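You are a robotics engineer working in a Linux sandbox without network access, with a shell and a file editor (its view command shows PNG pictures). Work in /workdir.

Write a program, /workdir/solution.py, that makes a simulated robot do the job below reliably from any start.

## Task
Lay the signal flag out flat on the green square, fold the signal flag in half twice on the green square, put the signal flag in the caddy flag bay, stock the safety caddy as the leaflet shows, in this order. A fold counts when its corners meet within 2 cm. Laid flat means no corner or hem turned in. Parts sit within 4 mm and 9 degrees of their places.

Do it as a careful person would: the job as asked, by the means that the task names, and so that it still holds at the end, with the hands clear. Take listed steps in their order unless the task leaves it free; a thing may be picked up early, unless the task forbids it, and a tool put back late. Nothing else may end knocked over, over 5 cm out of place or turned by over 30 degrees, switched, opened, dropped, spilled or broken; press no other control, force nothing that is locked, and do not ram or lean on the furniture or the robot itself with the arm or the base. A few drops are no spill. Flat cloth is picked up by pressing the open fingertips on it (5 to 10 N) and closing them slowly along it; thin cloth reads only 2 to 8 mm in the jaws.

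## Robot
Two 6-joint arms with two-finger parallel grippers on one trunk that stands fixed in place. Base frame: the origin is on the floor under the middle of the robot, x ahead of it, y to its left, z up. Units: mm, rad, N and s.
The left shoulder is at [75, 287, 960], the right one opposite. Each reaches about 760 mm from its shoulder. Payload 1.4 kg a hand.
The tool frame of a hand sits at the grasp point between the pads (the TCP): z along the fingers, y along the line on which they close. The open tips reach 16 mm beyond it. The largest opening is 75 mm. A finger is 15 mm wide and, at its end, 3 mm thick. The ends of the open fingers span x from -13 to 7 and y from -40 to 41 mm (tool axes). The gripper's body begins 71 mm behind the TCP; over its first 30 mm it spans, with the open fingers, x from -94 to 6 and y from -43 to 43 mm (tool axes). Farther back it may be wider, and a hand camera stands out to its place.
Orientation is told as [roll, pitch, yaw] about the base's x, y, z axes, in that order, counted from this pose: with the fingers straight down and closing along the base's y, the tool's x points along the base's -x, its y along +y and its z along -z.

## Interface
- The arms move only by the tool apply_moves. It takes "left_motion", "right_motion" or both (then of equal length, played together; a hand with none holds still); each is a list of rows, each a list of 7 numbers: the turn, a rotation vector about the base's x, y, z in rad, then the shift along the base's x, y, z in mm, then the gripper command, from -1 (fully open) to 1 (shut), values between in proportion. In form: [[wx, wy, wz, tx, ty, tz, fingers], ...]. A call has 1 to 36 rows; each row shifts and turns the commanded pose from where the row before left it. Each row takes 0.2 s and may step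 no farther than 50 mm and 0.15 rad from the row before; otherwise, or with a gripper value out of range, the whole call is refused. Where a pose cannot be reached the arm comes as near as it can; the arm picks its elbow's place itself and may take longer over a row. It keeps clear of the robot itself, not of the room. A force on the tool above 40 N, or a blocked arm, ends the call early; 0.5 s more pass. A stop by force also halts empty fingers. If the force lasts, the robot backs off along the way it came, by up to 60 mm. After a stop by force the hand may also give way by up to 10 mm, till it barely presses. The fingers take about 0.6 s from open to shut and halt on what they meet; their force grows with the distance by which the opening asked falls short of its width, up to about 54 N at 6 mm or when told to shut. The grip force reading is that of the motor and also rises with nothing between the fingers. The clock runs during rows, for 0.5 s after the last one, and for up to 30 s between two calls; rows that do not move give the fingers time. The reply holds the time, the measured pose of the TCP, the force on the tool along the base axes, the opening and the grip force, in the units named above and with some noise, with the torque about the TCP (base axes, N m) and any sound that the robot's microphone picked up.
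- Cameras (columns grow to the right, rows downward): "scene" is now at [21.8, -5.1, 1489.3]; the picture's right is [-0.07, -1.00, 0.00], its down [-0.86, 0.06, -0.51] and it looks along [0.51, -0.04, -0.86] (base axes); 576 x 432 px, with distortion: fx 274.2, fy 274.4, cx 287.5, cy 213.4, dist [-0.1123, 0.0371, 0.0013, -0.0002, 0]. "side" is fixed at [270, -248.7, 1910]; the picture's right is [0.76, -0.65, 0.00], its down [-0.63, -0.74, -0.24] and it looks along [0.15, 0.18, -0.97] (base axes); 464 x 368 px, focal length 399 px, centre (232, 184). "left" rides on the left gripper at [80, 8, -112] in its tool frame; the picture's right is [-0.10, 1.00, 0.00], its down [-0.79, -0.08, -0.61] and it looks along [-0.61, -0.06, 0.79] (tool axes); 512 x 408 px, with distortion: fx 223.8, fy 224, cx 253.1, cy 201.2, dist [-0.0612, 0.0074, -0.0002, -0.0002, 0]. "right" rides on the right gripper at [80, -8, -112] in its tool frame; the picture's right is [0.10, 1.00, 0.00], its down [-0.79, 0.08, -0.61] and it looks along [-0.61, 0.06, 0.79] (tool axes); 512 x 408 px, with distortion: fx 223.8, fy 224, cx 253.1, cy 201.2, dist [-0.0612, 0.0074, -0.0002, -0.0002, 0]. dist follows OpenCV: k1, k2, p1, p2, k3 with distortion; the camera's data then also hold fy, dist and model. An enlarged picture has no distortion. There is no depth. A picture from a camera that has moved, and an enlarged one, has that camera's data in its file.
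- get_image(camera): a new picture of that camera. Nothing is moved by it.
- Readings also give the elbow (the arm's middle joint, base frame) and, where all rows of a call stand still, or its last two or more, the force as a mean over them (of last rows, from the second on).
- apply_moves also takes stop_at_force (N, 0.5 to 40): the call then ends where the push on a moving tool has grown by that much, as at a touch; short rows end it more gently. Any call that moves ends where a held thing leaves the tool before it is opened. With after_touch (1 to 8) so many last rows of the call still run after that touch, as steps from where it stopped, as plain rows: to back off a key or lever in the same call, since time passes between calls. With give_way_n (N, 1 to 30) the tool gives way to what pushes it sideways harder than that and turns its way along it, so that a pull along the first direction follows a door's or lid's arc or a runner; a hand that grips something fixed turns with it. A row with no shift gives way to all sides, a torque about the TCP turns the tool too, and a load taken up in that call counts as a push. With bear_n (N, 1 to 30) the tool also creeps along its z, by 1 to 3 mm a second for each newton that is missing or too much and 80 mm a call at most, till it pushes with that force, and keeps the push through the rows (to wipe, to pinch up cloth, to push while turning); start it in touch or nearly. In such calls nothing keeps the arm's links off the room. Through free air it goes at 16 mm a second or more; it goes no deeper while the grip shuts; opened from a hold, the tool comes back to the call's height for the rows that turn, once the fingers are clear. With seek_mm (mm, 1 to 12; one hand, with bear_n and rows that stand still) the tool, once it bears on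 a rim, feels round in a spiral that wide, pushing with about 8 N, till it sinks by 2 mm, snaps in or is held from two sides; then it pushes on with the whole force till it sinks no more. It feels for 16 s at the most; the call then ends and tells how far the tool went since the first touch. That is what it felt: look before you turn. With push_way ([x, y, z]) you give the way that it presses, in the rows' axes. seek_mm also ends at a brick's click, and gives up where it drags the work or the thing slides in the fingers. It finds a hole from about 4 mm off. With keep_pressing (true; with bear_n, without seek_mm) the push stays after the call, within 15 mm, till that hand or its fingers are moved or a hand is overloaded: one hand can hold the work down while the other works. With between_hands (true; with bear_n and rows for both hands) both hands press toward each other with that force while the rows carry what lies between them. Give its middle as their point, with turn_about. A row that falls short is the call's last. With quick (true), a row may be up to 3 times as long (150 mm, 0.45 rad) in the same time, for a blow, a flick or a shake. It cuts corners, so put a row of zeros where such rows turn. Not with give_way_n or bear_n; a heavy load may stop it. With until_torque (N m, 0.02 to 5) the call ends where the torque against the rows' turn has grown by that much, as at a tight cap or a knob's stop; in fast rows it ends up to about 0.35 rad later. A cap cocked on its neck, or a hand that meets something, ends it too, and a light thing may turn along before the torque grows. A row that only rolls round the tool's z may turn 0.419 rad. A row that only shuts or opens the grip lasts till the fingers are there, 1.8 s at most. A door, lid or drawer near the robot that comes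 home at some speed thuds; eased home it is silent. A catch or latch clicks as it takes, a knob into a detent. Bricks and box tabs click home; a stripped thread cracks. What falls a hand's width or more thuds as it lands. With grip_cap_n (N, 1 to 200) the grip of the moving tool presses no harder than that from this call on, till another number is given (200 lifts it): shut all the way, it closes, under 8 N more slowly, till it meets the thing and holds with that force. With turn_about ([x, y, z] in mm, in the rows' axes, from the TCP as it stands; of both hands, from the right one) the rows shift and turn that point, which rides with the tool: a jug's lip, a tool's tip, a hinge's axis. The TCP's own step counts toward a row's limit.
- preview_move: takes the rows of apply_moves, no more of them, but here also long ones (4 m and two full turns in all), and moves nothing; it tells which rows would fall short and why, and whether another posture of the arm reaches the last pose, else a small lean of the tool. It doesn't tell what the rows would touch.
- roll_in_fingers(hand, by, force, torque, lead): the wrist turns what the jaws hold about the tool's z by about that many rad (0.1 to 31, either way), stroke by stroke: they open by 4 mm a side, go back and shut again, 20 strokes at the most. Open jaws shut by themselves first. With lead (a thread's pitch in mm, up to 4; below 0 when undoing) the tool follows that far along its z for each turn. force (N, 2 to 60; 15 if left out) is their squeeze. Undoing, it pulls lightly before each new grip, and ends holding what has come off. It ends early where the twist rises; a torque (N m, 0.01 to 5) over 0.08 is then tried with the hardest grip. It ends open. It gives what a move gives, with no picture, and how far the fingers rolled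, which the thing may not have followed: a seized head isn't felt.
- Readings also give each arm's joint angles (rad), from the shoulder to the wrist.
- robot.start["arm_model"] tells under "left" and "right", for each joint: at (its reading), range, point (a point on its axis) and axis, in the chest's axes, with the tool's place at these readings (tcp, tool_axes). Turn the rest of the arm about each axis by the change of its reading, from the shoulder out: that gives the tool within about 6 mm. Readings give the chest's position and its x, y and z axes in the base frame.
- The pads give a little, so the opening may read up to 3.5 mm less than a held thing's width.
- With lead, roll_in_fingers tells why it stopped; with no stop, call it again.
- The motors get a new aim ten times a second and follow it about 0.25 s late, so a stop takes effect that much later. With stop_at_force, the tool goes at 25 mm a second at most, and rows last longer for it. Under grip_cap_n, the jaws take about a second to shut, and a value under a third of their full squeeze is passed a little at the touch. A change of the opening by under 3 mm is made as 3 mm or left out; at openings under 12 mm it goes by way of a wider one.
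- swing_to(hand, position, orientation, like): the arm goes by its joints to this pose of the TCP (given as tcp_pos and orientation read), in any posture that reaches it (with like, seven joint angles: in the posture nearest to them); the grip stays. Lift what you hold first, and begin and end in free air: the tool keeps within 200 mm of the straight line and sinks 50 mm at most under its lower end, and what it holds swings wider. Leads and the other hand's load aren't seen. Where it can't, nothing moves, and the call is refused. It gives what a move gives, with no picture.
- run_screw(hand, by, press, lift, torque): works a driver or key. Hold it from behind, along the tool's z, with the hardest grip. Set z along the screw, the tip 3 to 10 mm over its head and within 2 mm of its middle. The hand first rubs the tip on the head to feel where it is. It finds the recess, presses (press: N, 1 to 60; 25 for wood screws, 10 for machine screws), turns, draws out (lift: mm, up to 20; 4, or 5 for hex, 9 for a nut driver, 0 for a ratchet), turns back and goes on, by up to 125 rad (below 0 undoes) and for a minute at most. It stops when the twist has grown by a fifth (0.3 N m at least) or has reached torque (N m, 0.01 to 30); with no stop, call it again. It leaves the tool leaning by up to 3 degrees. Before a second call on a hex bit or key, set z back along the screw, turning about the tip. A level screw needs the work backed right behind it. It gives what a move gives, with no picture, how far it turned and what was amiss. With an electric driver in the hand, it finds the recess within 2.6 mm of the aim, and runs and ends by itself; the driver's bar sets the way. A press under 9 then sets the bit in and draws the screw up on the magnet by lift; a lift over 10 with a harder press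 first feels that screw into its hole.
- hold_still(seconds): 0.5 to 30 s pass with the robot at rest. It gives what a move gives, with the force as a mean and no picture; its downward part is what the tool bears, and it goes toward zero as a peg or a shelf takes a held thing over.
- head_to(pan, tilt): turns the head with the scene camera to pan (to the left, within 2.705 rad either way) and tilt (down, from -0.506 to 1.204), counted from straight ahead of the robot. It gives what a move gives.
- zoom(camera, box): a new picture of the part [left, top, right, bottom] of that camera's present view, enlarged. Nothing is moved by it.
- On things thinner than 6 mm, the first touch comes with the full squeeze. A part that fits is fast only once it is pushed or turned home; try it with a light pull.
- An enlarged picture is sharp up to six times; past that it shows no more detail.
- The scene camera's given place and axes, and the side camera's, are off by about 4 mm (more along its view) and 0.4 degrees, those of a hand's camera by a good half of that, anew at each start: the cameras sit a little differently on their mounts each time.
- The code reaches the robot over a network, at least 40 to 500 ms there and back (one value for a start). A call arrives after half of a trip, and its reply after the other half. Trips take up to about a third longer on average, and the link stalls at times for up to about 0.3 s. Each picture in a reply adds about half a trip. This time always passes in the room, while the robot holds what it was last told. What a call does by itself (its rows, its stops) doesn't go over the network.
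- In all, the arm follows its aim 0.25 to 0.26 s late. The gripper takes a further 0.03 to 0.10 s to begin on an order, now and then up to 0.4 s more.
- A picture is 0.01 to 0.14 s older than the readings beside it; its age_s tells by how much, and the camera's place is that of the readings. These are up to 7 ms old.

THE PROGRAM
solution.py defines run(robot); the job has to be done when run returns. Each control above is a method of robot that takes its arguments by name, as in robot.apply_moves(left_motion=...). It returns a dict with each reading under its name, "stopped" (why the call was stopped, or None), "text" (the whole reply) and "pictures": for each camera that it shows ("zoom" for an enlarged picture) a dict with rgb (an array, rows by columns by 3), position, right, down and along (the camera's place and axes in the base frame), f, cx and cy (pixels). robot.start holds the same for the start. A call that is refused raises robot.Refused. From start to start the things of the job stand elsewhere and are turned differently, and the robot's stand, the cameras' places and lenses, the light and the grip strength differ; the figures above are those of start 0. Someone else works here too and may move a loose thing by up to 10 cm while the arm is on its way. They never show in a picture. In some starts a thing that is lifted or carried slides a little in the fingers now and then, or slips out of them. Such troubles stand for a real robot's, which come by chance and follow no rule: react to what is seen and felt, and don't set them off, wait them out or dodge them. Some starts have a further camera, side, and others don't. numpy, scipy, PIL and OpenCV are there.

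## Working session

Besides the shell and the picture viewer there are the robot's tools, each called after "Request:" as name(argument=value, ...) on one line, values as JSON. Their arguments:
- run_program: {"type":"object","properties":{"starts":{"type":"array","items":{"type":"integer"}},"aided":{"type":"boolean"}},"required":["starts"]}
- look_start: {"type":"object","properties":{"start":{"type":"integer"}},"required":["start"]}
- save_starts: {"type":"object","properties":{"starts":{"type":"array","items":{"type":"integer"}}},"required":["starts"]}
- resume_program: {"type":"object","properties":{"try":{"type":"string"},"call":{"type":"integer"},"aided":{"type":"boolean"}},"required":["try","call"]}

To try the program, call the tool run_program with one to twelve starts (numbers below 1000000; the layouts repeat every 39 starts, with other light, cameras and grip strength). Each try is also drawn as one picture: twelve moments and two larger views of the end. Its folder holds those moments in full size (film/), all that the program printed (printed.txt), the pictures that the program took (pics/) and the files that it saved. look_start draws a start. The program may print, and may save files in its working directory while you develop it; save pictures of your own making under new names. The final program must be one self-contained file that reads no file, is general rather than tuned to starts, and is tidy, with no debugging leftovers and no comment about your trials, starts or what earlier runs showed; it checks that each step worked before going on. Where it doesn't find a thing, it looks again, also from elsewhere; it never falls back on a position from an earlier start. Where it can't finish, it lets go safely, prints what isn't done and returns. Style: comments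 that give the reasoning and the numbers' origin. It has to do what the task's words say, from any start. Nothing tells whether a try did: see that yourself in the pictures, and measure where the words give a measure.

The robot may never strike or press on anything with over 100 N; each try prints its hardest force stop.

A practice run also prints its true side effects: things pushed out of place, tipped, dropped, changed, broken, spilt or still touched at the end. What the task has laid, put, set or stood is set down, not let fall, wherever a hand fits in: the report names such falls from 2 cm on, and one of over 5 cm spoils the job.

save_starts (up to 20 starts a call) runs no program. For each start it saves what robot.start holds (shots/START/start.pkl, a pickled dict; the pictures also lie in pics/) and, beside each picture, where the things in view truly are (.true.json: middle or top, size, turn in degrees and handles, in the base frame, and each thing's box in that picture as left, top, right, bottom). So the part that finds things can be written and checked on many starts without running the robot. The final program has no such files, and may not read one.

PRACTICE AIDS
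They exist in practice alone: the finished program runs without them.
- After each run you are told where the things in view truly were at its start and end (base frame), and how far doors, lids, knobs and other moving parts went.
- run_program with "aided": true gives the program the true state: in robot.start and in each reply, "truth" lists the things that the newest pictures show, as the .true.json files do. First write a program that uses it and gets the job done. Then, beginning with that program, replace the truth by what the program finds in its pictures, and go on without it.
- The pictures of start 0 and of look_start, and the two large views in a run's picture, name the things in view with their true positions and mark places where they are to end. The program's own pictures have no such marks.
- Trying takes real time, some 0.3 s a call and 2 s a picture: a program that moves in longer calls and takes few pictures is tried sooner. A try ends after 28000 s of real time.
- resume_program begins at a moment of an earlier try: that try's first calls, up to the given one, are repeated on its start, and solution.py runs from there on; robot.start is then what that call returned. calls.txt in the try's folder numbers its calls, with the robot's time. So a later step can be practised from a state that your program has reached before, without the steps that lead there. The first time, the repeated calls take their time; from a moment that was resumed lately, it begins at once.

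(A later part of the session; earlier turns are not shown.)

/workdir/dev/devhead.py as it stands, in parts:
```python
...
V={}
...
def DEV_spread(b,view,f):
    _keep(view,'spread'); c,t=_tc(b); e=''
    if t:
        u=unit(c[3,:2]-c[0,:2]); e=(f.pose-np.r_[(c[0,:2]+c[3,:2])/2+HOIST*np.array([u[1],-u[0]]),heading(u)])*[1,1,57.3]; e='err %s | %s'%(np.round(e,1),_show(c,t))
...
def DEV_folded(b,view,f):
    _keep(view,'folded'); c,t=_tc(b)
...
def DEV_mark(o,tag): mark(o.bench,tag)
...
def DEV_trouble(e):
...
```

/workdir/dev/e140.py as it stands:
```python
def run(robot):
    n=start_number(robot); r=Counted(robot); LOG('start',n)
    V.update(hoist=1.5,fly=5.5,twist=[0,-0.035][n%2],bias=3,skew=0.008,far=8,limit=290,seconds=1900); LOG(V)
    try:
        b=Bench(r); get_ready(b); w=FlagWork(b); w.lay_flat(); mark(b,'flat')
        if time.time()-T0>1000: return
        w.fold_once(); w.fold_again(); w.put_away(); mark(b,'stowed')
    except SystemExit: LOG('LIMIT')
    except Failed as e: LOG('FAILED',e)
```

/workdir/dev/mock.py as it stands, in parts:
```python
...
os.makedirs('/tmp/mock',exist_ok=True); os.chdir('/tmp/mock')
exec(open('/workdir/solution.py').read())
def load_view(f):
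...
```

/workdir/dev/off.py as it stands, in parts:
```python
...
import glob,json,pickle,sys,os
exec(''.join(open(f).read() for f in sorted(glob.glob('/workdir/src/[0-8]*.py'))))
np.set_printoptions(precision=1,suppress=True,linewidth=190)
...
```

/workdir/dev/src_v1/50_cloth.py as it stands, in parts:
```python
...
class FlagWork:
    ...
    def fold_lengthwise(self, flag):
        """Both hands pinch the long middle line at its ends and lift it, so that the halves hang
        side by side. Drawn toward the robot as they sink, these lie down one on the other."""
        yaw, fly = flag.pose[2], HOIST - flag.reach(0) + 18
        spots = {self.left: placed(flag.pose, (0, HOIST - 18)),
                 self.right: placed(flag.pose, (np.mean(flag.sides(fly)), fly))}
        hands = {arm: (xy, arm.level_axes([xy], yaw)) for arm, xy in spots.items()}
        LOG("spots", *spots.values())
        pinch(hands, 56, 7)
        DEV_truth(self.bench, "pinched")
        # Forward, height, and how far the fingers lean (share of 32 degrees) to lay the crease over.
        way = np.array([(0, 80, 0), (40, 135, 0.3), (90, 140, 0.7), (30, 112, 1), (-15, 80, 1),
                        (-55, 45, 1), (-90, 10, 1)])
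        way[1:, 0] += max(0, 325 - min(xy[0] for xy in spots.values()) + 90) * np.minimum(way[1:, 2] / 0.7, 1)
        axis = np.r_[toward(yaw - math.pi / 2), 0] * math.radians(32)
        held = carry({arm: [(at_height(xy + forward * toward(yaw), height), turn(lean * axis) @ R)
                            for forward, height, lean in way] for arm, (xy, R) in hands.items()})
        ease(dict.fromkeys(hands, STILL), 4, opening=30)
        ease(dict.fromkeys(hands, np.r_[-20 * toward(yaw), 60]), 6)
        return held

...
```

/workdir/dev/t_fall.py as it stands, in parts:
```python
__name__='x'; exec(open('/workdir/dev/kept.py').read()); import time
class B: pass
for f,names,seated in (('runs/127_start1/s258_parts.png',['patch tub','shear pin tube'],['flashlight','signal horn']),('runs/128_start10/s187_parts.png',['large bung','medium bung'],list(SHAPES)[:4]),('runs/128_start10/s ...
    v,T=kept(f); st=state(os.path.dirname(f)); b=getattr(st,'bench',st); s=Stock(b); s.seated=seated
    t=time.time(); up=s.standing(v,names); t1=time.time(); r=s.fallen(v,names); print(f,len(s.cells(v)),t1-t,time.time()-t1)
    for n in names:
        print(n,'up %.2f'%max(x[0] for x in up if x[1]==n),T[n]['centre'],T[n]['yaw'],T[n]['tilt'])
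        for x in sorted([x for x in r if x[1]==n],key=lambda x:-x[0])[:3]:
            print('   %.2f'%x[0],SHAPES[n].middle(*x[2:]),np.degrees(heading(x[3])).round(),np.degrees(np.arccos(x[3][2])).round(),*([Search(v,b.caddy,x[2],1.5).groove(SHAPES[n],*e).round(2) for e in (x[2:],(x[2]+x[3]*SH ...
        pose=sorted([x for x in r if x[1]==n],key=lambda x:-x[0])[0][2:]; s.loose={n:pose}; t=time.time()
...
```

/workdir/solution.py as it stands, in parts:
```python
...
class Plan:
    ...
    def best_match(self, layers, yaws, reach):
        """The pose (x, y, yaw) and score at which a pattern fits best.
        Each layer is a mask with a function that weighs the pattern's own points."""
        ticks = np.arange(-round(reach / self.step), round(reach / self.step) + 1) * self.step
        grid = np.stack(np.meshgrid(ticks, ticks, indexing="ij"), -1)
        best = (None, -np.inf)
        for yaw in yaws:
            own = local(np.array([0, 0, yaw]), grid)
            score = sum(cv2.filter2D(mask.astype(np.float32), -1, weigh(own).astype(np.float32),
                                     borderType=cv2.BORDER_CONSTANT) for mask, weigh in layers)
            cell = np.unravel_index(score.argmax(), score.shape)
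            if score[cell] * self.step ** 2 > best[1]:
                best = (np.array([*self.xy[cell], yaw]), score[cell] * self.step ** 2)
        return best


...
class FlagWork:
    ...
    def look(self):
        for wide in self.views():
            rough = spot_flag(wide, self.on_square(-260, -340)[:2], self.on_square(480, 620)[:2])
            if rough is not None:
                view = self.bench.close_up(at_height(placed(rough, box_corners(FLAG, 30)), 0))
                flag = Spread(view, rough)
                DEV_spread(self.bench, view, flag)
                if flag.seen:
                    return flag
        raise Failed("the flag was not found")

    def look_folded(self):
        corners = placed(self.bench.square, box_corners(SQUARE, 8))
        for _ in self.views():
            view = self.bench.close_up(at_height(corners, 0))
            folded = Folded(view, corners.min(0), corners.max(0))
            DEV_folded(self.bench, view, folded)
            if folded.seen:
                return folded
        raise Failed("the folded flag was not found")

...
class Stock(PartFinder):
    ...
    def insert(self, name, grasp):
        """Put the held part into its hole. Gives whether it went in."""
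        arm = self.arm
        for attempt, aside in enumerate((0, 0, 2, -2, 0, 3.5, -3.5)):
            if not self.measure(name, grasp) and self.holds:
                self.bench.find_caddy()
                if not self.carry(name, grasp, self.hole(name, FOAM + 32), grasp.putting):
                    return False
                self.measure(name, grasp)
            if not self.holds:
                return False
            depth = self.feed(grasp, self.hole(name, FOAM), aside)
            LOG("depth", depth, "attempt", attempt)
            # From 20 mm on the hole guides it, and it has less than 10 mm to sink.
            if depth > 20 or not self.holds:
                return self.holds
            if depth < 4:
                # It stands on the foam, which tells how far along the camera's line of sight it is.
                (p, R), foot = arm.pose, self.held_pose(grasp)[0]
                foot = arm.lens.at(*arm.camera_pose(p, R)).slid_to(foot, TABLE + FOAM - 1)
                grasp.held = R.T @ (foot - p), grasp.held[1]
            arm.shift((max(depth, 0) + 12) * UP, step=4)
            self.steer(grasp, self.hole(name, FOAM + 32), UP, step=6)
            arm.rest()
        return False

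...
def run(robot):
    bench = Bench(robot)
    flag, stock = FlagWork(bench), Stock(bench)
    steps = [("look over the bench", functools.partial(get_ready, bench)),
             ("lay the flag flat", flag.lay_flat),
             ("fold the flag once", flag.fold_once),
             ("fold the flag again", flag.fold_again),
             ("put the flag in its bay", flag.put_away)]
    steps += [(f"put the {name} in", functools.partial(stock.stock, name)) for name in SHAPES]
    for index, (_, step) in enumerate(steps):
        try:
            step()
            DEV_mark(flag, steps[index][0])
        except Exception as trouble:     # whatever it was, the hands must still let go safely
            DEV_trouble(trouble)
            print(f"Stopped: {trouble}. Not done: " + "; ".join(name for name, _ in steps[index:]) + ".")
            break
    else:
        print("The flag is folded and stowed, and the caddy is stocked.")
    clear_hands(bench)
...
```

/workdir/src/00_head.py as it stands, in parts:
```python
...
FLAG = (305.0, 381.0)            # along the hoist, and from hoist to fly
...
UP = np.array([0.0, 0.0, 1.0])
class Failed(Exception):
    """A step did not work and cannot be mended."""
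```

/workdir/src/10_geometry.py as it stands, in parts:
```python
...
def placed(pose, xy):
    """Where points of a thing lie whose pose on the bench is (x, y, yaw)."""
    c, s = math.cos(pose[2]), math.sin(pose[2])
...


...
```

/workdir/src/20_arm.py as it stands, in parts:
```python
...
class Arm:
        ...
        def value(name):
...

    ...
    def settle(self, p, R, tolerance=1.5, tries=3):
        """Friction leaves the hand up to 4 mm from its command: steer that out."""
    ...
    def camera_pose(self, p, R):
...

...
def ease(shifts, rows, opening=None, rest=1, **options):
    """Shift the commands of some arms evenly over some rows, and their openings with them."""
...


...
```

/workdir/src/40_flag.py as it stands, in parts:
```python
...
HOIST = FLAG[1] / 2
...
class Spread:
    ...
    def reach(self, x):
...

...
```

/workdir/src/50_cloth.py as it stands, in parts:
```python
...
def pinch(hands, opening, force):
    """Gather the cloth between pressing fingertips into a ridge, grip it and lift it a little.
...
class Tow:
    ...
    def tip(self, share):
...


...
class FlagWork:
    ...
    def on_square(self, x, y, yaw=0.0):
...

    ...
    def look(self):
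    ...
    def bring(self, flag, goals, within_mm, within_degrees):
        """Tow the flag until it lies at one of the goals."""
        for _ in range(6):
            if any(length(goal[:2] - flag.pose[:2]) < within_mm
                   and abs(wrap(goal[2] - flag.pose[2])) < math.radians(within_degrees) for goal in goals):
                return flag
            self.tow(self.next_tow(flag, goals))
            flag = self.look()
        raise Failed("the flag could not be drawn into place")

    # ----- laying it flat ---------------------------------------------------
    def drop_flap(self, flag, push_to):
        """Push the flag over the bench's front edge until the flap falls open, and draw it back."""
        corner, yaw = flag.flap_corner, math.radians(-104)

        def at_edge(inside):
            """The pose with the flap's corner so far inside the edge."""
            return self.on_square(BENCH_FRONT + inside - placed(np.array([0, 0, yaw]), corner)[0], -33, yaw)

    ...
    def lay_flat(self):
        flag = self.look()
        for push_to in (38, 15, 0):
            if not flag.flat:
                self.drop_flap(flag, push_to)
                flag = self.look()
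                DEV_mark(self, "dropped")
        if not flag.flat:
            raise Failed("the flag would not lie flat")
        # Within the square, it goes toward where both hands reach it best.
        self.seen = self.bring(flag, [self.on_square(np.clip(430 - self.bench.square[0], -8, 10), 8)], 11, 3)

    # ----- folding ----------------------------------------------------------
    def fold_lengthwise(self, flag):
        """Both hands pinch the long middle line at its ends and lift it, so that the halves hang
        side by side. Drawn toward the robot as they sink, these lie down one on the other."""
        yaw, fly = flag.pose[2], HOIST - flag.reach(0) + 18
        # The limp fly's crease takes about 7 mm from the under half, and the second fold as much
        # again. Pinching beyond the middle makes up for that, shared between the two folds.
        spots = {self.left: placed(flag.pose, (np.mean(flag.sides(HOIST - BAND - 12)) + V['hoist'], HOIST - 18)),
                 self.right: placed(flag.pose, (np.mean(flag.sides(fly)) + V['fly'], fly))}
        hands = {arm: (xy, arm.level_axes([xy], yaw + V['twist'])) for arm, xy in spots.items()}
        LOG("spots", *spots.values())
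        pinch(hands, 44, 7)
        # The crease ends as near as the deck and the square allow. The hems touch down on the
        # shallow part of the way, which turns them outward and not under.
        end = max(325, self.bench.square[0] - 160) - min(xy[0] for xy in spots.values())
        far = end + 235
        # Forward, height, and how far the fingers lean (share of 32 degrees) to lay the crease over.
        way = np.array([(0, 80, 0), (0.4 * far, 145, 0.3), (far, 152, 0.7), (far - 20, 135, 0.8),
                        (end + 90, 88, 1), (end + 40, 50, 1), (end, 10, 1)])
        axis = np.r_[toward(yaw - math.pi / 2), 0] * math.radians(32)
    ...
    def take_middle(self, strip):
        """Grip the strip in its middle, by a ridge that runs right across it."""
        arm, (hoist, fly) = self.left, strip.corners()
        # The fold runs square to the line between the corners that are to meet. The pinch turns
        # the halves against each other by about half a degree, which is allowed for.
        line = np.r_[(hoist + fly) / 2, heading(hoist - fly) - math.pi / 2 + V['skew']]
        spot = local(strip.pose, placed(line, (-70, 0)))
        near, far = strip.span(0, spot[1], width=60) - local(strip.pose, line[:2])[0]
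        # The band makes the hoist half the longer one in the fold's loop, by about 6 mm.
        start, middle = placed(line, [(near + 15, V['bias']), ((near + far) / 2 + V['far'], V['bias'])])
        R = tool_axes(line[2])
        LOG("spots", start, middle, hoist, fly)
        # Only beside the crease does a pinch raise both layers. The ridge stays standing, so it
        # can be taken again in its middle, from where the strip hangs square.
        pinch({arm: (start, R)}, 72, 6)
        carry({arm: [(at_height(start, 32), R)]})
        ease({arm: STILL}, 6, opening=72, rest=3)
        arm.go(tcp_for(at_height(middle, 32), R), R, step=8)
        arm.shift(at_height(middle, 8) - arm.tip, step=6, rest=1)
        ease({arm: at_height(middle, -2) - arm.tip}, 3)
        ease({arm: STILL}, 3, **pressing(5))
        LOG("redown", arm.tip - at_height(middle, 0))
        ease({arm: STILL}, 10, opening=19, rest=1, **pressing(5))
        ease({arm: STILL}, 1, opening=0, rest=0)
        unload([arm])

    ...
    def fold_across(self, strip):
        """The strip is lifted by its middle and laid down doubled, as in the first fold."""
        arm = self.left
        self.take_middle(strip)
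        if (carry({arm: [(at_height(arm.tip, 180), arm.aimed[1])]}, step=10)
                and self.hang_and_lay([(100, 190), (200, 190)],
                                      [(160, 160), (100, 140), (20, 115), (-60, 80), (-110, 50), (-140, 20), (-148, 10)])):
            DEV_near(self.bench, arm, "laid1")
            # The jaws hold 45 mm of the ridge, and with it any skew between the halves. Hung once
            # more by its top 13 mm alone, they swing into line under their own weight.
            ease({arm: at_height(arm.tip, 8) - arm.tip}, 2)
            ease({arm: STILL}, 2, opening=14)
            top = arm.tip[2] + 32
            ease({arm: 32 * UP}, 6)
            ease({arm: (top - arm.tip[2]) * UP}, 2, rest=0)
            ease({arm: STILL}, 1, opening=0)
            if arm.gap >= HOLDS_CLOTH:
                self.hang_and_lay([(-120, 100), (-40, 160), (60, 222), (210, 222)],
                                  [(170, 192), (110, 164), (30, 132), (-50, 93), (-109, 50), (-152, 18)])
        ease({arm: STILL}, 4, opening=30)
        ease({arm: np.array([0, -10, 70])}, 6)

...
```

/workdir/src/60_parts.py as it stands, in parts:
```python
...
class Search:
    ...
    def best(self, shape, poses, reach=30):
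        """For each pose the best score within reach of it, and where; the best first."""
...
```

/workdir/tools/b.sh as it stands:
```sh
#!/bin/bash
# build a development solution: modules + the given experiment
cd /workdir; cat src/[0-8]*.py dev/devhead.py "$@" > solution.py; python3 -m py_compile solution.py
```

```bash
cd /workdir; cp src/50_cloth.py dev/old50g.py; sed -n 138,148p src/20_arm.py; sed -n 248,270p src/20_arm.py
python3 - <<'E'
import re
p='src/50_cloth.py'; s=open(p).read()
def rep(a,b):
    global s
    assert s.count(a)==1,a
    s=s.replace(a,b)
rep("""        # The limp fly's crease takes about 7 mm from the under half, and the second fold as much
        # again. Pinching beyond the middle makes up for that, shared between the two folds.
""","""        # At the limp fly, the crease's loop takes about 8 mm from the under half. Pinching 4 mm
        # beyond the middle there makes up for that.
""")
rep(" + V['hoist'], HOIST - 18))",", HOIST - 18))")
rep("+ V['fly']","+ 4")
rep("yaw + V['twist']","yaw")
rep("pinch(hands, 44, 7)","pinch(hands, 56, 7)")
rep("""The pinch turns
        # the halves against each other by about half a degree, which is allowed for.""","""The pinch turns
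        # the halves against each other by about a quarter of a degree, which is allowed for.""")
rep("+ V['skew']","+ 0.004")
rep("""        # The band makes the hoist half the longer one in the fold's loop, by about 6 mm.
        start, middle = placed(line, [(near + 15, V['bias']), ((near + far) / 2 + V['far'], V['bias'])])""",
"""        # The stiff band's half goes round the outside of the fold, which takes about 8 mm more
        # cloth. The jaws' middle lies 10 mm behind the ridge's once that is gathered.
        start, middle = placed(line, [(near + 15, 4), ((near + far) / 2 + 10, 4)])""")
rep("""            # The jaws hold 45 mm of the ridge, and with it any skew between the halves. Hung once
            # more by its top 13 mm alone, they swing into line under their own weight.
""","""            # The jaws hold 45 mm of the ridge, and with it any skew between the halves. Hung once
            # more by its upper half alone, they swing toward line under their own weight.
""")
rep("top = arm.tip[2] + 32\n            ease({arm: 32 * UP}, 6)","top = arm.tip[2] + 22\n            ease({arm: 22 * UP}, 6)")
rep("""(60, 222), (210, 222)],
                                  [(170, 192), (110, 164), (30, 132), (-50, 93), (-109, 50), (-152, 18)])""","""(60, 212), (210, 212)],
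                                  [(170, 182), (110, 156), (30, 126), (-50, 89), (-103, 50), (-144, 18)])""")
rep("""        flag = self.look()
        for push_to in (38, 15, 0):
            if not flag.flat:
                self.drop_flap(flag, push_to)
                flag = self.look()
                DEV_mark(self, "dropped")
        if not flag.flat:
            raise Failed("the flag would not lie flat")
        # Within the square, it goes toward where both hands reach it best.
        self.seen = self.bring(flag, [self.on_square(np.clip(430 - self.bench.square[0], -8, 10), 8)], 11, 3)
""","""        # Within the square, it goes toward where both hands reach it best.
        goal = self.on_square(np.clip(430 - self.bench.square[0], -8, 10), 8)
        flag = self.look()
        for push_to in (38, 15, 0):
            if not flag.flat:
                self.drop_flap(flag, push_to)
                flag = self.look()
                DEV_mark(self, "dropped")
            # Once its middle is open, it is judged on the square: a corner that hangs over the
            # bench's edge would look turned in.
            if flag.flat or flag.reach(0) > FLAG[1] - 45:
                flag = self.bring(flag, [goal], 11, 3)
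            if flag.flat:
                self.seen = flag
                return
        raise Failed("the flag would not lie flat")
""")
open(p,'w').write(s)
E
grep -n "reach" runs/140_start80/printed.txt | head -20
```

```text
        def value(name):
            return np.array(reply[f"{self.side}_{name}"], float)

        axes = Rotation.from_euler("xyz", value("orientation")).as_matrix() @ FINGERS_DOWN
        self.read = value("tcp_pos"), axes
        self.gap, self.force = float(value("finger_gap")), value("wrist_force")
        self.torque = value("ft_torque")
        if f"{self.side}_mean force" in reply:
            self.force = value("mean force")

    @property

    def resume_from_reading(self):
        """In free air, after a call that moved the command by itself."""
        self.aim = self.read[0], self.aim[1]

    def settle(self, p, R, tolerance=1.5, tries=3):
        """Friction leaves the hand up to 4 mm from its command: steer that out."""
        goal_p, goal_R = self.calibration.reading(np.asarray(p, float), R)
        for _ in range(tries):
            off, twist = goal_p - self.read[0], turn_of(goal_R @ self.read[1].T)
            if length(off) < tolerance and length(twist) < 0.02:
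                break
            off, twist = off * min(1, 15 / (length(off) + 1e-9)), np.clip(twist, -0.05, 0.05)
            self.play([(self.aim[0] + 0.8 * off, turn(0.6 * twist) @ self.aim[1])] * 3)

    def camera_pose(self, p, R):
        return p + R @ self.mount[0], R @ self.mount[1]

    def hand_pose(self, view):
        R = view.R @ self.mount[1].T
        return view.p - R @ self.mount[0], R
```

```bash
cd /workdir; python3 - <<'E'
import re
p='src/50_cloth.py'; s=open(p).read()
a="""        # The stiff band's half goes round the outside of the fold, which takes about 8 mm more
        # cloth. The jaws' middle lies 10 mm behind the ridge's once that is gathered.
"""
assert a in s
s=s.replace(a,"""        # The band makes the hoist half the longer one in the fold's loop, by about 8 mm: the grip
        # goes half of that toward it. The strip's point of balance is 10 mm beyond its middle.
""")
open(p,'w').write(s)
p='src/20_arm.py'; s=open(p).read()
s=s.replace('        self.torque = value("ft_torque")\n','')
i=s.index('    def settle('); j=s.index('    def camera_pose(')
s=s[:i]+s[j:]
open(p,'w').write(s)
E
cat > tools/final.py <<'E'
"""Build the final solution.py from src/, without the development hooks."""
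import ast, builtins, glob, re, sys, symtable, collections
parts=[open(f).read().strip("\n") for f in sorted(glob.glob('/workdir/src/[0-8]*.py'))]
text="\n\n\n".join(parts)+"\n"
lines=[l for l in text.split("\n") if not re.search(r'\bLOG\(|\bDEV_', l)]
text="\n".join(lines)
text=text.replace("for attempt, aside in enumerate((0, 0, 2, -2, 0, 3.5, -3.5)):","for aside in (0, 0, 2, -2, 0, 3.5, -3.5):")
assert 'V[' not in text
tree=ast.parse(text)
# undefined globals
top=symtable.symtable(text,'s','exec'); defined={s.get_name() for s in top.get_symbols() if s.is_assigned() or s.is_imported() or s.is_namespace()}
def walk(t):
    for s in t.get_symbols():
        if s.is_global() and s.is_referenced() and s.get_name() not in defined and not hasattr(builtins,s.get_name()): print("UNDEFINED",t.get_name(),s.get_name())
        if t.get_type()=='function' and s.is_local() and not s.is_referenced() and not s.get_name().startswith('_') and s.get_name() not in('self','.0'):
            if not any(c_has(c,s.get_name()) for c in t.get_children()): print("unused local",t.get_name(),s.get_name())
    for c in t.get_children(): walk(c)
def c_has(t,n):
    return any(s.get_name()==n and s.is_free() for s in t.get_symbols()) or any(c_has(c,n) for c in t.get_children())
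walk(top)
words=collections.Counter(re.findall(r'[A-Za-z_]\w*',re.sub(r'#.*','',text)))
for n in ast.walk(tree):
    if isinstance(n,(ast.FunctionDef,ast.ClassDef)) and words[n.name]<2 and not n.name.startswith('__'): print("unused def",n.name)
    if isinstance(n,ast.Attribute) and isinstance(n.ctx,ast.Store) and words[n.attr]<2: print("unused attr",n.attr)
for n in defined:
    if words[n]<2: print("unused global",n)
print("lines",text.count("\n"),"longest",max(map(len,lines)),"over120",sum(len(l)>120 for l in lines))
open(sys.argv[1] if len(sys.argv)>1 else '/workdir/solution.py','w').write(text)
E
python3 tools/final.py; grep -n "print\|open(\|truth\|pickle" solution.py; cat /tmp/m6.py; sed -n 1,60p dev/mock.py
```

```text
unused local __radd__ zero
unused local caddy_outline out
unused local level_axes yaws
unused local divide k
unused local play k
unused local play row
unused local ease opening
unused local ease shares
unused local ease by
unused local follow openings
unused local follow row
unused local lower height
unused local glide z
unused local line middle
unused local hands pose
unused local next_tow goal
unused local tow yaw
unused local fold_lengthwise way
unused local fold_lengthwise axis
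unused local fold_lengthwise R
unused local __init__ image
unused local __init__ scale
unused local groove facing
unused local swivelled middle
unused local finger_points opening
unused local finger_points side
unused local finger_points front
unused local cells view
unused local resting shape
unused local standing search
unused local fallen yaws
unused local assign score
unused local rank axis
unused local survey look
unused local survey also
unused local survey names
unused local picture_of margin
unused local free_spots name
unused local carry axis
unused local carry across
unused local carry body
unused local find_held arc
unused local get_ready frame
unused local run stock
lines 2227 longest 140 over120 14
2223:            print(f"Stopped: {trouble}. Not done: " + "; ".join(name for name, _ in steps[index:]) + ".")
2226:        print("The flag is folded and stowed, and the caddy is stocked.")
exec(open('/workdir/dev/mock.py').read())
V.update(hoist=1.5,fly=5.5,twist=-0.035,bias=3,skew=0.008,far=8)
for run,s in (('137',79),('137',61),('137',78)):
    VERBOSE=s==79
    b,f=setup(run,s,'flat'); w=FlagWork(b); w.seen=w.look(); w.fold_lengthwise(w.seen); print(s,b.square.round(),f.low)
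    if run=='136': continue
    b,f=setup(run,s,'one'); w=FlagWork(b); w.seen=w.look_folded(); w.fold_across(w.seen); print(f.low)
b,f=setup('137',79,'one'); a=b.right
for cx,cy in ((535,215),(435,265),(485,215),(385,65)):
    spot=np.array([cx+max(-85,305-cx)-10,cy-175.]); R=a.level_axes([spot,spot+(0,30)],math.pi/2-.07); print(cx,cy,np.degrees(math.acos(-R[2,2])),a.slack(tcp_for(at_height(spot+(0,30),5),R),R),a.slack(tcp_for(at_height(spot+(0,30),45),R),R))
# offline dry run: kinematic robot, saved pictures
import os,sys,glob,pickle
os.makedirs('/tmp/mock',exist_ok=True); os.chdir('/tmp/mock')
exec(open('/workdir/solution.py').read())
def load_view(f):
    d,tr=pickle.load(open(f[:-4]+'.pkl','rb'))
    v=object.__new__(View); vars(v).update(d); v.rgb=np.ascontiguousarray(cv2.imread(f)[:,:,::-1]); v.classes=colour_classes(v.rgb); v.smooth=cv2.GaussianBlur(v.rgb.astype(np.float32),(0,0),.7)
    return v,tr
class Fake:
    Refused=RuntimeError; start={}
    def __init__(s): s.low=9; s.rows=0
    def bind(s,b): s.b=b; s.p={a.side:[a.aim[0].copy(),a.aim[1].copy(),75.] for a in (b.left,b.right)}
    def reply(s):
        r={'stopped':None,'text':'','clock':0}
        for h,(p,R,g) in s.p.items():
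            r.update({h+'_tcp_pos':p.tolist(),h+'_orientation':Rotation.from_matrix(R@FINGERS_DOWN.T).as_euler('xyz').tolist(),h+'_finger_gap':max(g,2.),h+'_wrist_force':[0,0,0],h+'_ft_torque':[0,0,0],h+'_grip_force':0})
        return r
    def hold_still(s,**k): return s.reply()
    head_to=hold_still
    def apply_moves(s,**k):
        for h in s.p:
            rows=k.get(h+'_motion',[]); assert len(rows)<=36; s.rows+=len(rows)
            for w in rows:
                assert length(w[:3])<=.15 and length(w[3:6])<=(150 if k.get("quick") else 50),w
                s.p[h]=[s.p[h][0]+w[3:6],turn(w[:3])@s.p[h][1],(1-w[6])*37.5]
                q=joint_angles(h,*s.p[h][:2]); room=np.minimum(q-JOINT_LOW,JOINT_HIGH-q); s.low=min(s.low,room.min())
                if room.min()<.03: print('TIGHT',h,s.p[h][0].round(),room.round(2))
            if rows and VERBOSE: a=getattr(s.b,h); p,R=a.calibration.true(*s.p[h][:2]); print('  ',h,len(rows),(p+R@TIP_IN_TOOL).round(),'tilt',round(math.degrees(math.acos(min(1,-R[2,2])))),'gap',round(s.p[h][2]),{x:y for x,y in k.items() if 'motion' not in x and x!='push_way'})
        return s.reply()
VERBOSE=0
def LOG(*a):
    if VERBOSE: print(*a)
def setup(run,s,tag):
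    d='/workdir/runs/%s_start%d'%(run,s); n=[int(l.split()[1][1:]) for l in open(d+'/log.txt') if 'MARK '+tag in l][0]
    f=Fake(); b=restore(f,os.path.basename(d),n); f.bind(b)
    pic=[x for x in sorted(glob.glob(d+'/s[0-9]*.pkl')) if int(os.path.basename(x)[1:4])<=n][-1][:-4]+'.png'
    v,tr=load_view(pic); ROBOT.truth=tr
    Bench.close_up=lambda self,p:v; Bench.overview=lambda self:v; Bench.enlarge=lambda self,*a:v; Bench.hand_view=lambda self,*a:(v,None)
    return b,f
```

```bash
cd /workdir; tools/b.sh dev/e140.py; sed -i "s/VERBOSE=s==79/VERBOSE=0/; s/(('137',79),('137',61),('137',78))/(('137',79),)/" /tmp/m6.py; timeout 100 python3 /tmp/m6.py 2>&1 | head; python3 tools/final.py | tail -1; python3 -m py_compile solution.py; awk 'length>120{print FILENAME": "FNR": "length}' solution.py
```

```text
79 [436. 264.   0.] 0.2750815571908011
0.07638836330852225
535 215 18.00000000000001 0.1827801786708098 0.1539410323349619
435 265 8.999999999999984 0.17506179548797174 0.1446875677622709
485 215 6.000000000000026 0.1769595214109727 0.147326947710358
385 65 0.0 0.6736300519054326 0.6584156329355625
lines 2227 longest 140 over120 14
solution.py: 1093: 121
solution.py: 1348: 123
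solution.py: 1394: 132
solution.py: 1708: 124
solution.py: 1711: 135
solution.py: 1825: 125
solution.py: 1831: 137
solution.py: 1832: 140
solution.py: 1855: 122
solution.py: 1886: 123
solution.py: 1888: 136
solution.py: 1934: 122
solution.py: 2005: 122
solution.py: 2046: 122
```

```bash
cd /workdir; cat dev/pair.py; for r in 139 140; do python3 dev/pair.py $r; done; sed -n 1,200p dev/devhead.py | grep -n "def LOG" -A10
```

```text
import re,glob,sys,numpy as np
np.set_printoptions(precision=0,suppress=True,linewidth=200)
def C(l):
    m=re.findall(r'(-?\d+),(-?\d+),(-?\d+)',l); return np.array(m,float) if len(m)==4 else None
S={}
for d in [d for a in sys.argv[1:] for d in sorted(glob.glob('runs/%s_start*'%a))]:
    r={};L=open(d+'/log.txt').read().split('\n'); ex=''
    for l in L:
        if 'FOLDED' in l and C(l) is not None: last=C(l)
        if 'MARK one' in l or 'MARK fold the flag once' in l: r['one']=last
        for t in ('hang','laid1','hang2','laid2','hang3'):
            if '   %s '%t in l: r[t]=C(l)
        if 'MARK two' in l: r['two']=last
        if 'BAY' in l: r['bay']=C(l)
        if "'far'" in l: ex+=l[l.index('{'):]
        if 'RIDGE' in l or 'rose' in l: ex+=l[9:]
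    print(d[5:],ex)
    for k,c in r.items():
        if c is None: continue
        cm=(c[0]+c[3]-c[1]-c[2])/2; g=lambda i,j:np.linalg.norm(c[i]-c[j])
        row=np.r_[cm,c[0]-c[3],c[1]-c[2]]; S.setdefault(k,[]).append(row)
        print('   %6s'%k,'c',cm,'ad',c[0]-c[3],'bc',c[1]-c[2],'' if k[0] in 'oh' else 'two %d four %d six %d'%(max(g(0,1),g(3,2)),max(g(0,1),g(3,2),g(0,3),g(1,2)),max(g(i,j) for i in range(4) for j in range(4))))
np.set_printoptions(precision=1)
for k,v in S.items(): print(k,len(v),np.mean(v,0),np.std(v,0))
139_start40 {'fly': 4, 'bias': 6, 'skew': 0.01, 'far': 20, 'rise': 22, 'limit': 245, 'seconds': 1560} RIDGE dx dy -8.48 -6.75 turn 0.55 shift 0.56 rose 7.82 21.88
      one c [-10. 373.   5.] ad [  0.  10. -10.] bc [3. 2. 0.] 
     hang c [-23.  15.  -6.] ad [  2. -14. -16.] bc [-6.  4. -6.] 
    laid1 c [-14.   8.   2.] ad [-2. 16. -6.] bc [-6.  9.  1.] two 17 four 17 six 26
    hang2 c [-18.  18.  -4.] ad [ -2. -22. -21.] bc [-7.  6. -8.] 
      two c [-13.   6.   4.] ad [ 1. 16. -8.] bc [-5.  5.  1.] two 17 four 17 six 22
139_start51 {'fly': 4, 'bias': 6, 'skew': 0.01, 'far': 10, 'rise': 22, 'limit': 245, 'seconds': 1560} RIDGE dx dy -8.0 -2.91 turn 0.49 shift 2.29 rose 8.39 21.92
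      one c [-10. 374.  -0.] ad [-10.  16.   0.] bc [ 2.  7. -1.] 
     hang c [-15.  22.   7.] ad [ -1. -13. -22.] bc [-7.  8. -2.] 
    laid1 c [-8. -4.  1.] ad [-4. 22. -2.] bc [-9.  6.  0.] two 16 four 22 six 22
    hang2 c [-8. 16. 10.] ad [  3.  -7. -21.] bc [-8.  3. -6.] 
      two c [ -6. -10.   2.] ad [-2. 21. -3.] bc [-9.  4.  0.] two 21 four 21 six 23
139_start52 {'fly': 4, 'bias': 6, 'skew': 0.01, 'far': 20, 'rise': 22, 'limit': 245, 'seconds': 1560}
139_start56 {'fly': 4, 'bias': 6, 'skew': 0.01, 'far': 20, 'rise': 22, 'limit': 245, 'seconds': 1560} RIDGE dx dy 1.09 -9.02 turn -0.76 shift -0.46 rose 8.64 20.22
      one c [ 10. 374.   2.] ad [-1. -2.  0.] bc [-14.   3.   0.] 
     hang c [-8. 14. -2.] ad [ 3. -7.  0.] bc [-18.  18.   0.] 
    laid1 c [-7.  8.  2.] ad [ 2. -2.  0.] bc [-28.  11.   0.] two 26 four 30 six 30
    hang2 c [-6. 19.  0.] ad [ 3. -3. -1.] bc [-26.  27.  -9.] 
      two c [-6.  4.  4.] ad [ 2. -1.  0.] bc [-27.  14.   1.] two 23 four 30 six 30
139_start64 {'fly': 4, 'bias': 6, 'skew': 0.01, 'far': 20, 'rise': 22, 'limit': 245, 'seconds': 1560} RIDGE dx dy 3.43 -8.28 turn -1.08 shift -0.12 rose 8.24 20.92
      one c [  8. 376.  -0.] ad [-10.   6.   0.] bc [-7.  7. -1.] 
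     hang c [ 2. 16. 12.] ad [ -8. -26. -19.] bc [-9.  3.  0.] 
    laid1 c [ 18. -16.  -0.] ad [-8. 24.  0.] bc [-9.  0.  1.] two 32 four 32 six 38
    hang2 c [-2. 12. 12.] ad [ -4. -21. -20.] bc [-9.  3.  1.] 
      two c [  8. -13.   0.] ad [-8. 19.  0.] bc [-9. -1.  1.] two 24 four 24 six 27
139_start66 {'fly': 4, 'bias': 6, 'skew': 0.01, 'far': 20, 'rise': 32, 'limit': 245, 'seconds': 1560} RIDGE dx dy 7.88 -8.67 turn -1.69 shift -0.3 rose 7.24 31.96
      one c [ 30. 374.   0.] ad [-2.  8. -1.] bc [9. 6. 0.] 
     hang c [ 8. 16. 14.] ad [ -5. -29. -13.] bc [-6.  6.  1.] 
    laid1 c [ 17. -12.   0.] ad [-1. 13. -1.] bc [-1. -3.  1.] two 26 four 26 six 26
    hang2 c [ 7. 12. 10.] ad [  1. -21. -11.] bc [1. 0. 6.] 
      two c [ 10. -10.   2.] ad [ 1.  8. -5.] bc [ 4. -9.  0.] two 22 four 22 six 22
139_start70 {'fly': 4, 'bias': 6, 'skew': 0.01, 'far': 20, 'rise': 32, 'limit': 245, 'seconds': 1560} RIDGE dx dy -2.74 -9.81 turn -0.23 shift -0.81 rose 5.99 31.83
      one c [ -3. 375.   2.] ad [-1.  4. -3.] bc [1. 4. 0.] 
     hang c [-11.  15.   3.] ad [ -1. -12. -15.] bc [-7. 18. -1.] 
    laid1 c [-9.  4.  2.] ad [-1.  9. -1.] bc [-5.  2.  0.] two 11 four 11 six 15
    hang2 c [-11.  20.   2.] ad [  1. -12. -14.] bc [-5. 13.  1.] 
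      two c [-7. -1.  2.] ad [-1. 13. -2.] bc [-1. -3.  1.] two 11 four 13 six 13
139_start71 {'fly': 4, 'bias': 6, 'skew': 0.01, 'far': 10, 'rise': 22, 'limit': 245, 'seconds': 1560} RIDGE dx dy -11.94 -0.73 turn 1.03 shift 3.27 rose 8.14 22.05
      one c [  4. 376.  -0.] ad [-3.  6.  0.] bc [-2.  3. -1.] 
     hang c [-6. 18. 11.] ad [  1. -10. -11.] bc [-10.   3.  -1.] 
    laid1 c [  2. -10.   0.] ad [-1.  9.  0.] bc [-11.   2.   1.] two 13 four 13 six 17
    hang2 c [-8. 11.  6.] ad [  1. -12. -11.] bc [-16.  10.  -4.] 
      two c [  2. -11.   2.] ad [ 1.  9. -4.] bc [-13.   1.   1.] two 16 four 16 six 18
139_start73 {'fly': 4, 'bias': 6, 'skew': 0.01, 'far': 10, 'rise': 32, 'limit': 245, 'seconds': 1560} RIDGE dx dy -3.24 -1.66 turn -0.16 shift 2.85 rose 8.14 32.46
      one c [  7. 377.  -0.] ad [-11.   4.   0.] bc [-9.  4. -1.] 
     hang c [ 2. 34. 11.] ad [  1. -25. -15.] bc [-14.  16.  -3.] 
    laid1 c [ 2. -8.  2.] ad [-2. 14. -1.] bc [-17.   2.   0.] two 15 four 17 six 19
    hang2 c [-8. 11.  6.] ad [  1. -11. -13.] bc [-18.   3.  -2.] 
      two c [-2. -8.  1.] ad [-1. 10. -1.] bc [-14.   1.   1.] two 15 four 15 six 15
139_start75 {'fly': 4, 'bias': 6, 'skew': 0.01, 'far': 10, 'rise': 22, 'limit': 245, 'seconds': 1560} RIDGE dx dy 14.85 -14.29 turn -2.65 shift -2.83 rose 9.03 22.33
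      one c [ 14. 374.  -0.] ad [ 4.  5. -4.] bc [19. 10. -5.] 
     hang c [12. 30. 10.] ad [  7. -28. -18.] bc [12.  5.  2.] 
    laid1 c [16. -4.  1.] ad [-3. 21. -2.] bc [10.  0.  0.] two 26 four 26 six 26
    hang2 c [12.  4.  9.] ad [  1.  -6. -18.] bc [9. 3. 2.] 
      two c [14. -2.  2.] ad [-1. 18. -3.] bc [11. -4.  0.] two 24 four 24 six 24
139_start77 {'fly': 4, 'bias': 6, 'skew': 0.01, 'far': 10, 'rise': 32, 'limit': 245, 'seconds': 1560} RIDGE dx dy -21.84 0.8 turn 2.39 shift 3.96 rose 7.85 32.14
      one c [  4. 374.   8.] ad [ 2.  7. -6.] bc [ 7.  4. -1.] 
     hang c [-11.  36.   5.] ad [  3. -19. -14.] bc [1. 4. 2.] 
    laid1 c [-12.   6.   8.] ad [5. 7. 0.] bc [-5.  3.  0.] two 19 four 19 six 19
    hang2 c [-8. 28. -1.] ad [  7. -14.  -8.] bc [-1. 12.  2.] 
      two c [-8.  2.  8.] ad [ 5.  6. -6.] bc [-2. -1.  1.] two 16 four 16 six 16
139_start79 {'fly': 4, 'bias': 6, 'skew': 0.01, 'far': 20, 'rise': 22, 'limit': 245, 'seconds': 1560} RIDGE dx dy 3.13 -7.44 turn -1.04 shift 0.25 rose 7.42 22.26
      one c [ -6. 374.   0.] ad [ 1.  4. -1.] bc [ 4. -1. -1.] 
     hang c [-6. 22.  7.] ad [  1.  -9. -14.] bc [-1. 10. -2.] 
    laid1 c [ 2. -4.  3.] ad [-3. 14. -4.] bc [-4.  7.  0.] two 8 four 14 six 16
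    hang2 c [-4. 18.  9.] ad [ 7. -7. -8.] bc [ -9.   4. -10.] 
      two c [ 1. -6.  3.] ad [ 6.  6. -4.] bc [-10.  11.   0.] two 12 four 14 six 16
one 11 [  4.5 374.6   1.3  -2.8   6.2  -2.3   1.2   4.5  -1. ] [11.   1.1  2.5  5.   4.2  3.1  8.7  2.8  1.3]
hang 11 [ -5.3  21.9   6.6   0.3 -17.5 -14.3  -5.9   8.6  -0.9] [9.6 7.8 5.9 3.9 7.8 5.4 7.6 5.7 2.2]
laid1 11 [ 0.5 -2.9  1.9 -1.6 13.4 -1.5 -7.7  3.5  0.4] [11.2  7.9  2.2  3.1  7.2  1.8  9.1  4.   0.5]
hang2 11 [ -5.   15.4   5.3   1.7 -12.4 -13.3  -8.1   7.6  -2.5] [8.  6.  5.1 3.1 6.3 6.1 9.1 7.3 5.1]
two 11 [-0.5 -4.4  2.8  0.3 11.4 -3.3 -6.8  1.6  0.6] [8.1 6.4 2.  3.5 6.4 2.4 9.6 6.3 0.5]
140_start80 {'hoist': 1.5, 'fly': 5.5, 'twist': 0, 'bias': 3, 'skew': 0.008, 'far': 8, 'limit': 290, 'seconds': 1900}
140_start81 {'hoist': 1.5, 'fly': 5.5, 'twist': -0.035, 'bias': 3, 'skew': 0.008, 'far': 8, 'limit': 290, 'seconds': 1900}
      one c [  5. 374.   2.] ad [-1. 12. -1.] bc [17.  5. -1.] 
    laid1 c [24.  2.  0.] ad [-8. 29.  1.] bc [-11.  30.   0.] two 25 four 31 six 43
      two c [24.  2.  2.] ad [-32.  63.  -3.] bc [-41.  52.   0.] two 28 four 70 six 82
      bay c [24. -8. 10.] ad [-29.  76.   1.] bc [-36.  60.  12.] two 30 four 81 six 95
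140_start82 {'hoist': 1.5, 'fly': 5.5, 'twist': 0, 'bias': 3, 'skew': 0.008, 'far': 8, 'limit': 290, 'seconds': 1900}
      one c [ -8. 373.   2.] ad [28. -1. -7.] bc [17. -3. -2.] 
    laid1 c [ 2.  5. 10.] ad [ 16.  16. -19.] bc [ 5. 16.  0.] two 19 four 29 six 29
      two c [ 4. 10.  8.] ad [ 17.  13. -17.] bc [ 3. 19.  1.] two 21 four 27 six 29
      bay c [1. 9. 9.] ad [ 16.  16. -19.] bc [ 4. 16.  1.] two 21 four 29 six 29
140_start83 {'hoist': 1.5, 'fly': 5.5, 'twist': -0.035, 'bias': 3, 'skew': 0.008, 'far': 8, 'limit': 290, 'seconds': 1900}
      one c [ 12. 372.   4.] ad [ 5. -8.  0.] bc [-6. -1.  0.] 
    laid1 c [18.  2.  4.] ad [ 6. -6.  0.] bc [-11.  17.   0.] two 28 four 28 six 28
      two c [20.  0.  6.] ad [ 4. -4. -1.] bc [-9. 17.  0.] two 29 four 29 six 29
      bay c [ 32. -11.   6.] ad [ 0.  0. -1.] bc [ 6. -2.  3.] two 37 four 37 six 37
140_start84 {'hoist': 1.5, 'fly': 5.5, 'twist': 0, 'bias': 3, 'skew': 0.008, 'far': 8, 'limit': 290, 'seconds': 1900}
      one c [  1. 366.   0.] ad [ 1.  0. -1.] bc [ 5.  0. -1.] 
    laid1 c [12. -0.  0.] ad [-3. 12.  0.] bc [-15.   9.   0.] two 18 four 18 six 23
      two c [16.  7. 10.] ad [-37.  62. -25.] bc [-54.  54.  -5.] two 26 four 76 six 83
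      bay c [14. -6. 12.] ad [-52.  92. -13.] bc [-51.  67.  -2.] two 29 four 106 six 108
140_start85 {'hoist': 1.5, 'fly': 5.5, 'twist': -0.035, 'bias': 3, 'skew': 0.008, 'far': 8, 'limit': 290, 'seconds': 1900}
      one c [-28. 376.   0.] ad [ 3.  5. -1.] bc [11.  6. -1.] 
    laid1 c [-7.  4.  2.] ad [7. 6. 0.] bc [-1.  8.  1.] two 12 four 12 six 12
      two c [-6.  2.  3.] ad [-3. 13.  2.] bc [-5. 12.  0.] two 7 four 13 six 17
      bay c [-6. -2.  5.] ad [ 0. 21.  4.] bc [-5. 16.  0.] two 10 four 21 six 21
140_start86 {'hoist': 1.5, 'fly': 5.5, 'twist': 0, 'bias': 3, 'skew': 0.008, 'far': 8, 'limit': 290, 'seconds': 1900}
      one c [ -4. 374.   2.] ad [-6.  1. -5.] bc [ 3.  6. -2.] 
    laid1 c [-12.  15.   4.] ad [-17.  11.  -4.] bc [-22.  13.   4.] two 23 four 25 six 42
      two c [-3.  6.  6.] ad [-17.  11.  -3.] bc [-7. -4.  4.] two 15 four 20 six 20
      bay c [ 2. -4.  6.] ad [-19.  15.  -3.] bc [-2. -7.  3.] two 20 four 24 six 24
140_start87 {'hoist': 1.5, 'fly': 5.5, 'twist': -0.035, 'bias': 3, 'skew': 0.008, 'far': 8, 'limit': 290, 'seconds': 1900}
      one c [  6. 375.   0.] ad [ 1.  7. -1.] bc [14.  5. -1.] 
    laid1 c [2. 4. 2.] ad [4. 6. 0.] bc [2. 5. 1.] two 6 four 7 six 11
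      two c [0. 6. 3.] ad [1. 9. 0.] bc [ 5. -1.  0.] two 11 four 11 six 11
      bay c [6. 0. 4.] ad [1. 7. 0.] bc [12. -4.  0.] two 12 four 12 six 12
140_start89 {'hoist': 1.5, 'fly': 5.5, 'twist': -0.035, 'bias': 3, 'skew': 0.008, 'far': 8, 'limit': 290, 'seconds': 1900}
      one c [ 13. 375.   2.] ad [-5. 10. -5.] bc [ 5.  2. -1.] 
    laid1 c [22. -3.  3.] ad [-6. 14. -7.] bc [-4.  2.  1.] two 25 four 25 six 29
      two c [21. -4.  3.] ad [-7. 15. -7.] bc [-5.  4.  1.] two 24 four 24 six 30
      bay c [20. -6.  3.] ad [-11.  20.  -7.] bc [0. 0. 1.] two 31 four 31 six 31
140_start93 {'hoist': 1.5, 'fly': 5.5, 'twist': -0.035, 'bias': 3, 'skew': 0.008, 'far': 8, 'limit': 290, 'seconds': 1900}
      one c [  0. 376.   2.] ad [ 8.  3. -2.] bc [10.  4. -1.] 
    laid1 c [ 10. -12.   4.] ad [ 2. 15.  1.] bc [ 5. -2.  0.] two 24 four 24 six 24
      two c [ 4. -6.  6.] ad [ 5. 11. -3.] bc [ 4. -4.  0.] two 16 four 16 six 16
      bay c [10. -8.  6.] ad [ 6. 10. -3.] bc [ 12. -10.   0.] two 23 four 23 six 23
140_start94 {'hoist': 1.5, 'fly': 5.5, 'twist': 0, 'bias': 3, 'skew': 0.008, 'far': 8, 'limit': 290, 'seconds': 1900}
      one c [-29. 365.   7.] ad [ 16.   8. -15.] bc [-6.  2. -1.] 
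    laid1 c [-10.  14.   4.] ad [ 10.  13. -12.] bc [-29.  16.   3.] two 35 four 35 six 35
      two c [-8. 18.  6.] ad [  8.  16. -15.] bc [-25.  18.   2.] two 34 four 34 six 38
      bay c [-5. 10.  5.] ad [  7.  17. -11.] bc [-17.   5.   3.] two 21 four 21 six 23
140_start97 {'hoist': 1.5, 'fly': 5.5, 'twist': -0.035, 'bias': 3, 'skew': 0.008, 'far': 8, 'limit': 290, 'seconds': 1900}
      one c [-39. 372.  -0.] ad [-14.  17.   0.] bc [ 0.  8. -1.] 
    laid1 c [-14.  -0.   0.] ad [-8. 21.  0.] bc [-14.   6.   1.] two 18 four 22 six 28
      two c [-16.   3.   0.] ad [-6. 21.  0.] bc [-11.   1.   1.] two 19 four 21 six 27
      bay c [-13.  -2.   0.] ad [-5. 20.  0.] bc [-11.  -1.   1.] two 20 four 20 six 22
one 11 [ -6.6 372.7   1.8   3.3   4.9  -3.5   6.4   3.1  -1.1] [16.8  3.6  2.1 10.8  6.6  4.3  7.9  3.2  0.5]
laid1 11 [ 4.4  2.8  3.2  0.3 12.5 -3.6 -8.6 10.9  1. ] [13.2  7.3  2.5  9.2  8.5  6.2 10.6  8.4  1.3]
two 11 [  5.1   3.9   4.9  -6.1  20.9  -6.5 -13.2  15.3   0.4] [12.7  6.3  2.7 15.8 20.5  8.3 18.2 19.6  2.1]
bay 11 [ 7.6 -2.5  6.  -7.8 26.7 -4.7 -8.  12.7  2. ] [13.3  6.4  3.1 18.4 27.9  6.7 19.  25.3  3.5]
19:def LOG(*a): print('%4.0f #%d'%(time.time()-T0,ROBOT.n if ROBOT else 0),*[round(float(x),2) if isinstance(x,(float,np.floating)) else x for x in a],file=_log,flush=True)
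20-def _flat(o):
21-    if isinstance(o,(list,tuple)): return type(o)(_flat(x) for x in o)
22-    if isinstance(o,dict): return {k:_flat(v) for k,v in o.items()}
23-    if isinstance(o,Counted): return {'__robot__':1}
24-    if type(o).__name__ in globals() and hasattr(o,'__dict__'): return {'__cls__':type(o).__name__,'d':_flat(vars(o))}
25-    return o
26-def _unflat(o):
27-    if isinstance(o,(list,tuple)): return type(o)(_unflat(x) for x in o)
28-    if isinstance(o,dict):
29-        if '__robot__' in o: return ROBOT
```

```bash
cd /workdir; cp solution.py dev/final_v1.py; cat > tools/logged.py <<'E'
"""Unaided build that also writes a log (no truth, no files read)."""
import glob, re
text="\n\n\n".join(open(f).read().strip("\n") for f in sorted(glob.glob('/workdir/src/[0-8]*.py')))+"\n"
text=text.replace('DEV_mark(flag, steps[index][0])','LOG("MARK", steps[index][0])').replace('DEV_trouble(trouble)','LOG(__import__("traceback").format_exc())')
text=text.replace('DEV_spread(self.bench, view, flag)','LOG("SPREAD", flag.seen, flag.pose * [1, 1, 57.3], flag.shortfall, [flag.reach(x) for x in (-130, 0, 130)])')
text=text.replace('DEV_folded(self.bench, view, folded)','LOG("FOLDED", folded.seen and (folded.pose * [1, 1, 57.3], folded.size))')
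text="\n".join(l for l in text.split("\n") if 'DEV_' not in l)
text+='''

import time
np.set_printoptions(precision=1, suppress=True, linewidth=200)
T0 = time.time()
_log = open("log.txt", "w")
def LOG(*a):
    print("%4.0f" % (time.time() - T0), *[round(float(x), 2) if isinstance(x, (float, np.floating)) else x for x in a], file=_log, flush=True)
'''
open('/workdir/solution.py','w').write(text)
E
python3 tools/logged.py; python3 -m py_compile solution.py; grep -n "_log\s*=" dev/devhead.py; grep -c LOG solution.py; grep -n "note" solution.py | head
```

```text
4:_log=open('log.txt','w')
32
467:        self.note(robot.start)
473:    def note(self, reply):
577:        self.note(self.robot.hold_still(seconds=seconds))
624:            arm.note(reply)
1788:        """Look from the hand for a part near where it should be, and note just where it is."""
1938:        LOG("plan", name, grasp.merit, *getattr(grasp, "note", ()))
```

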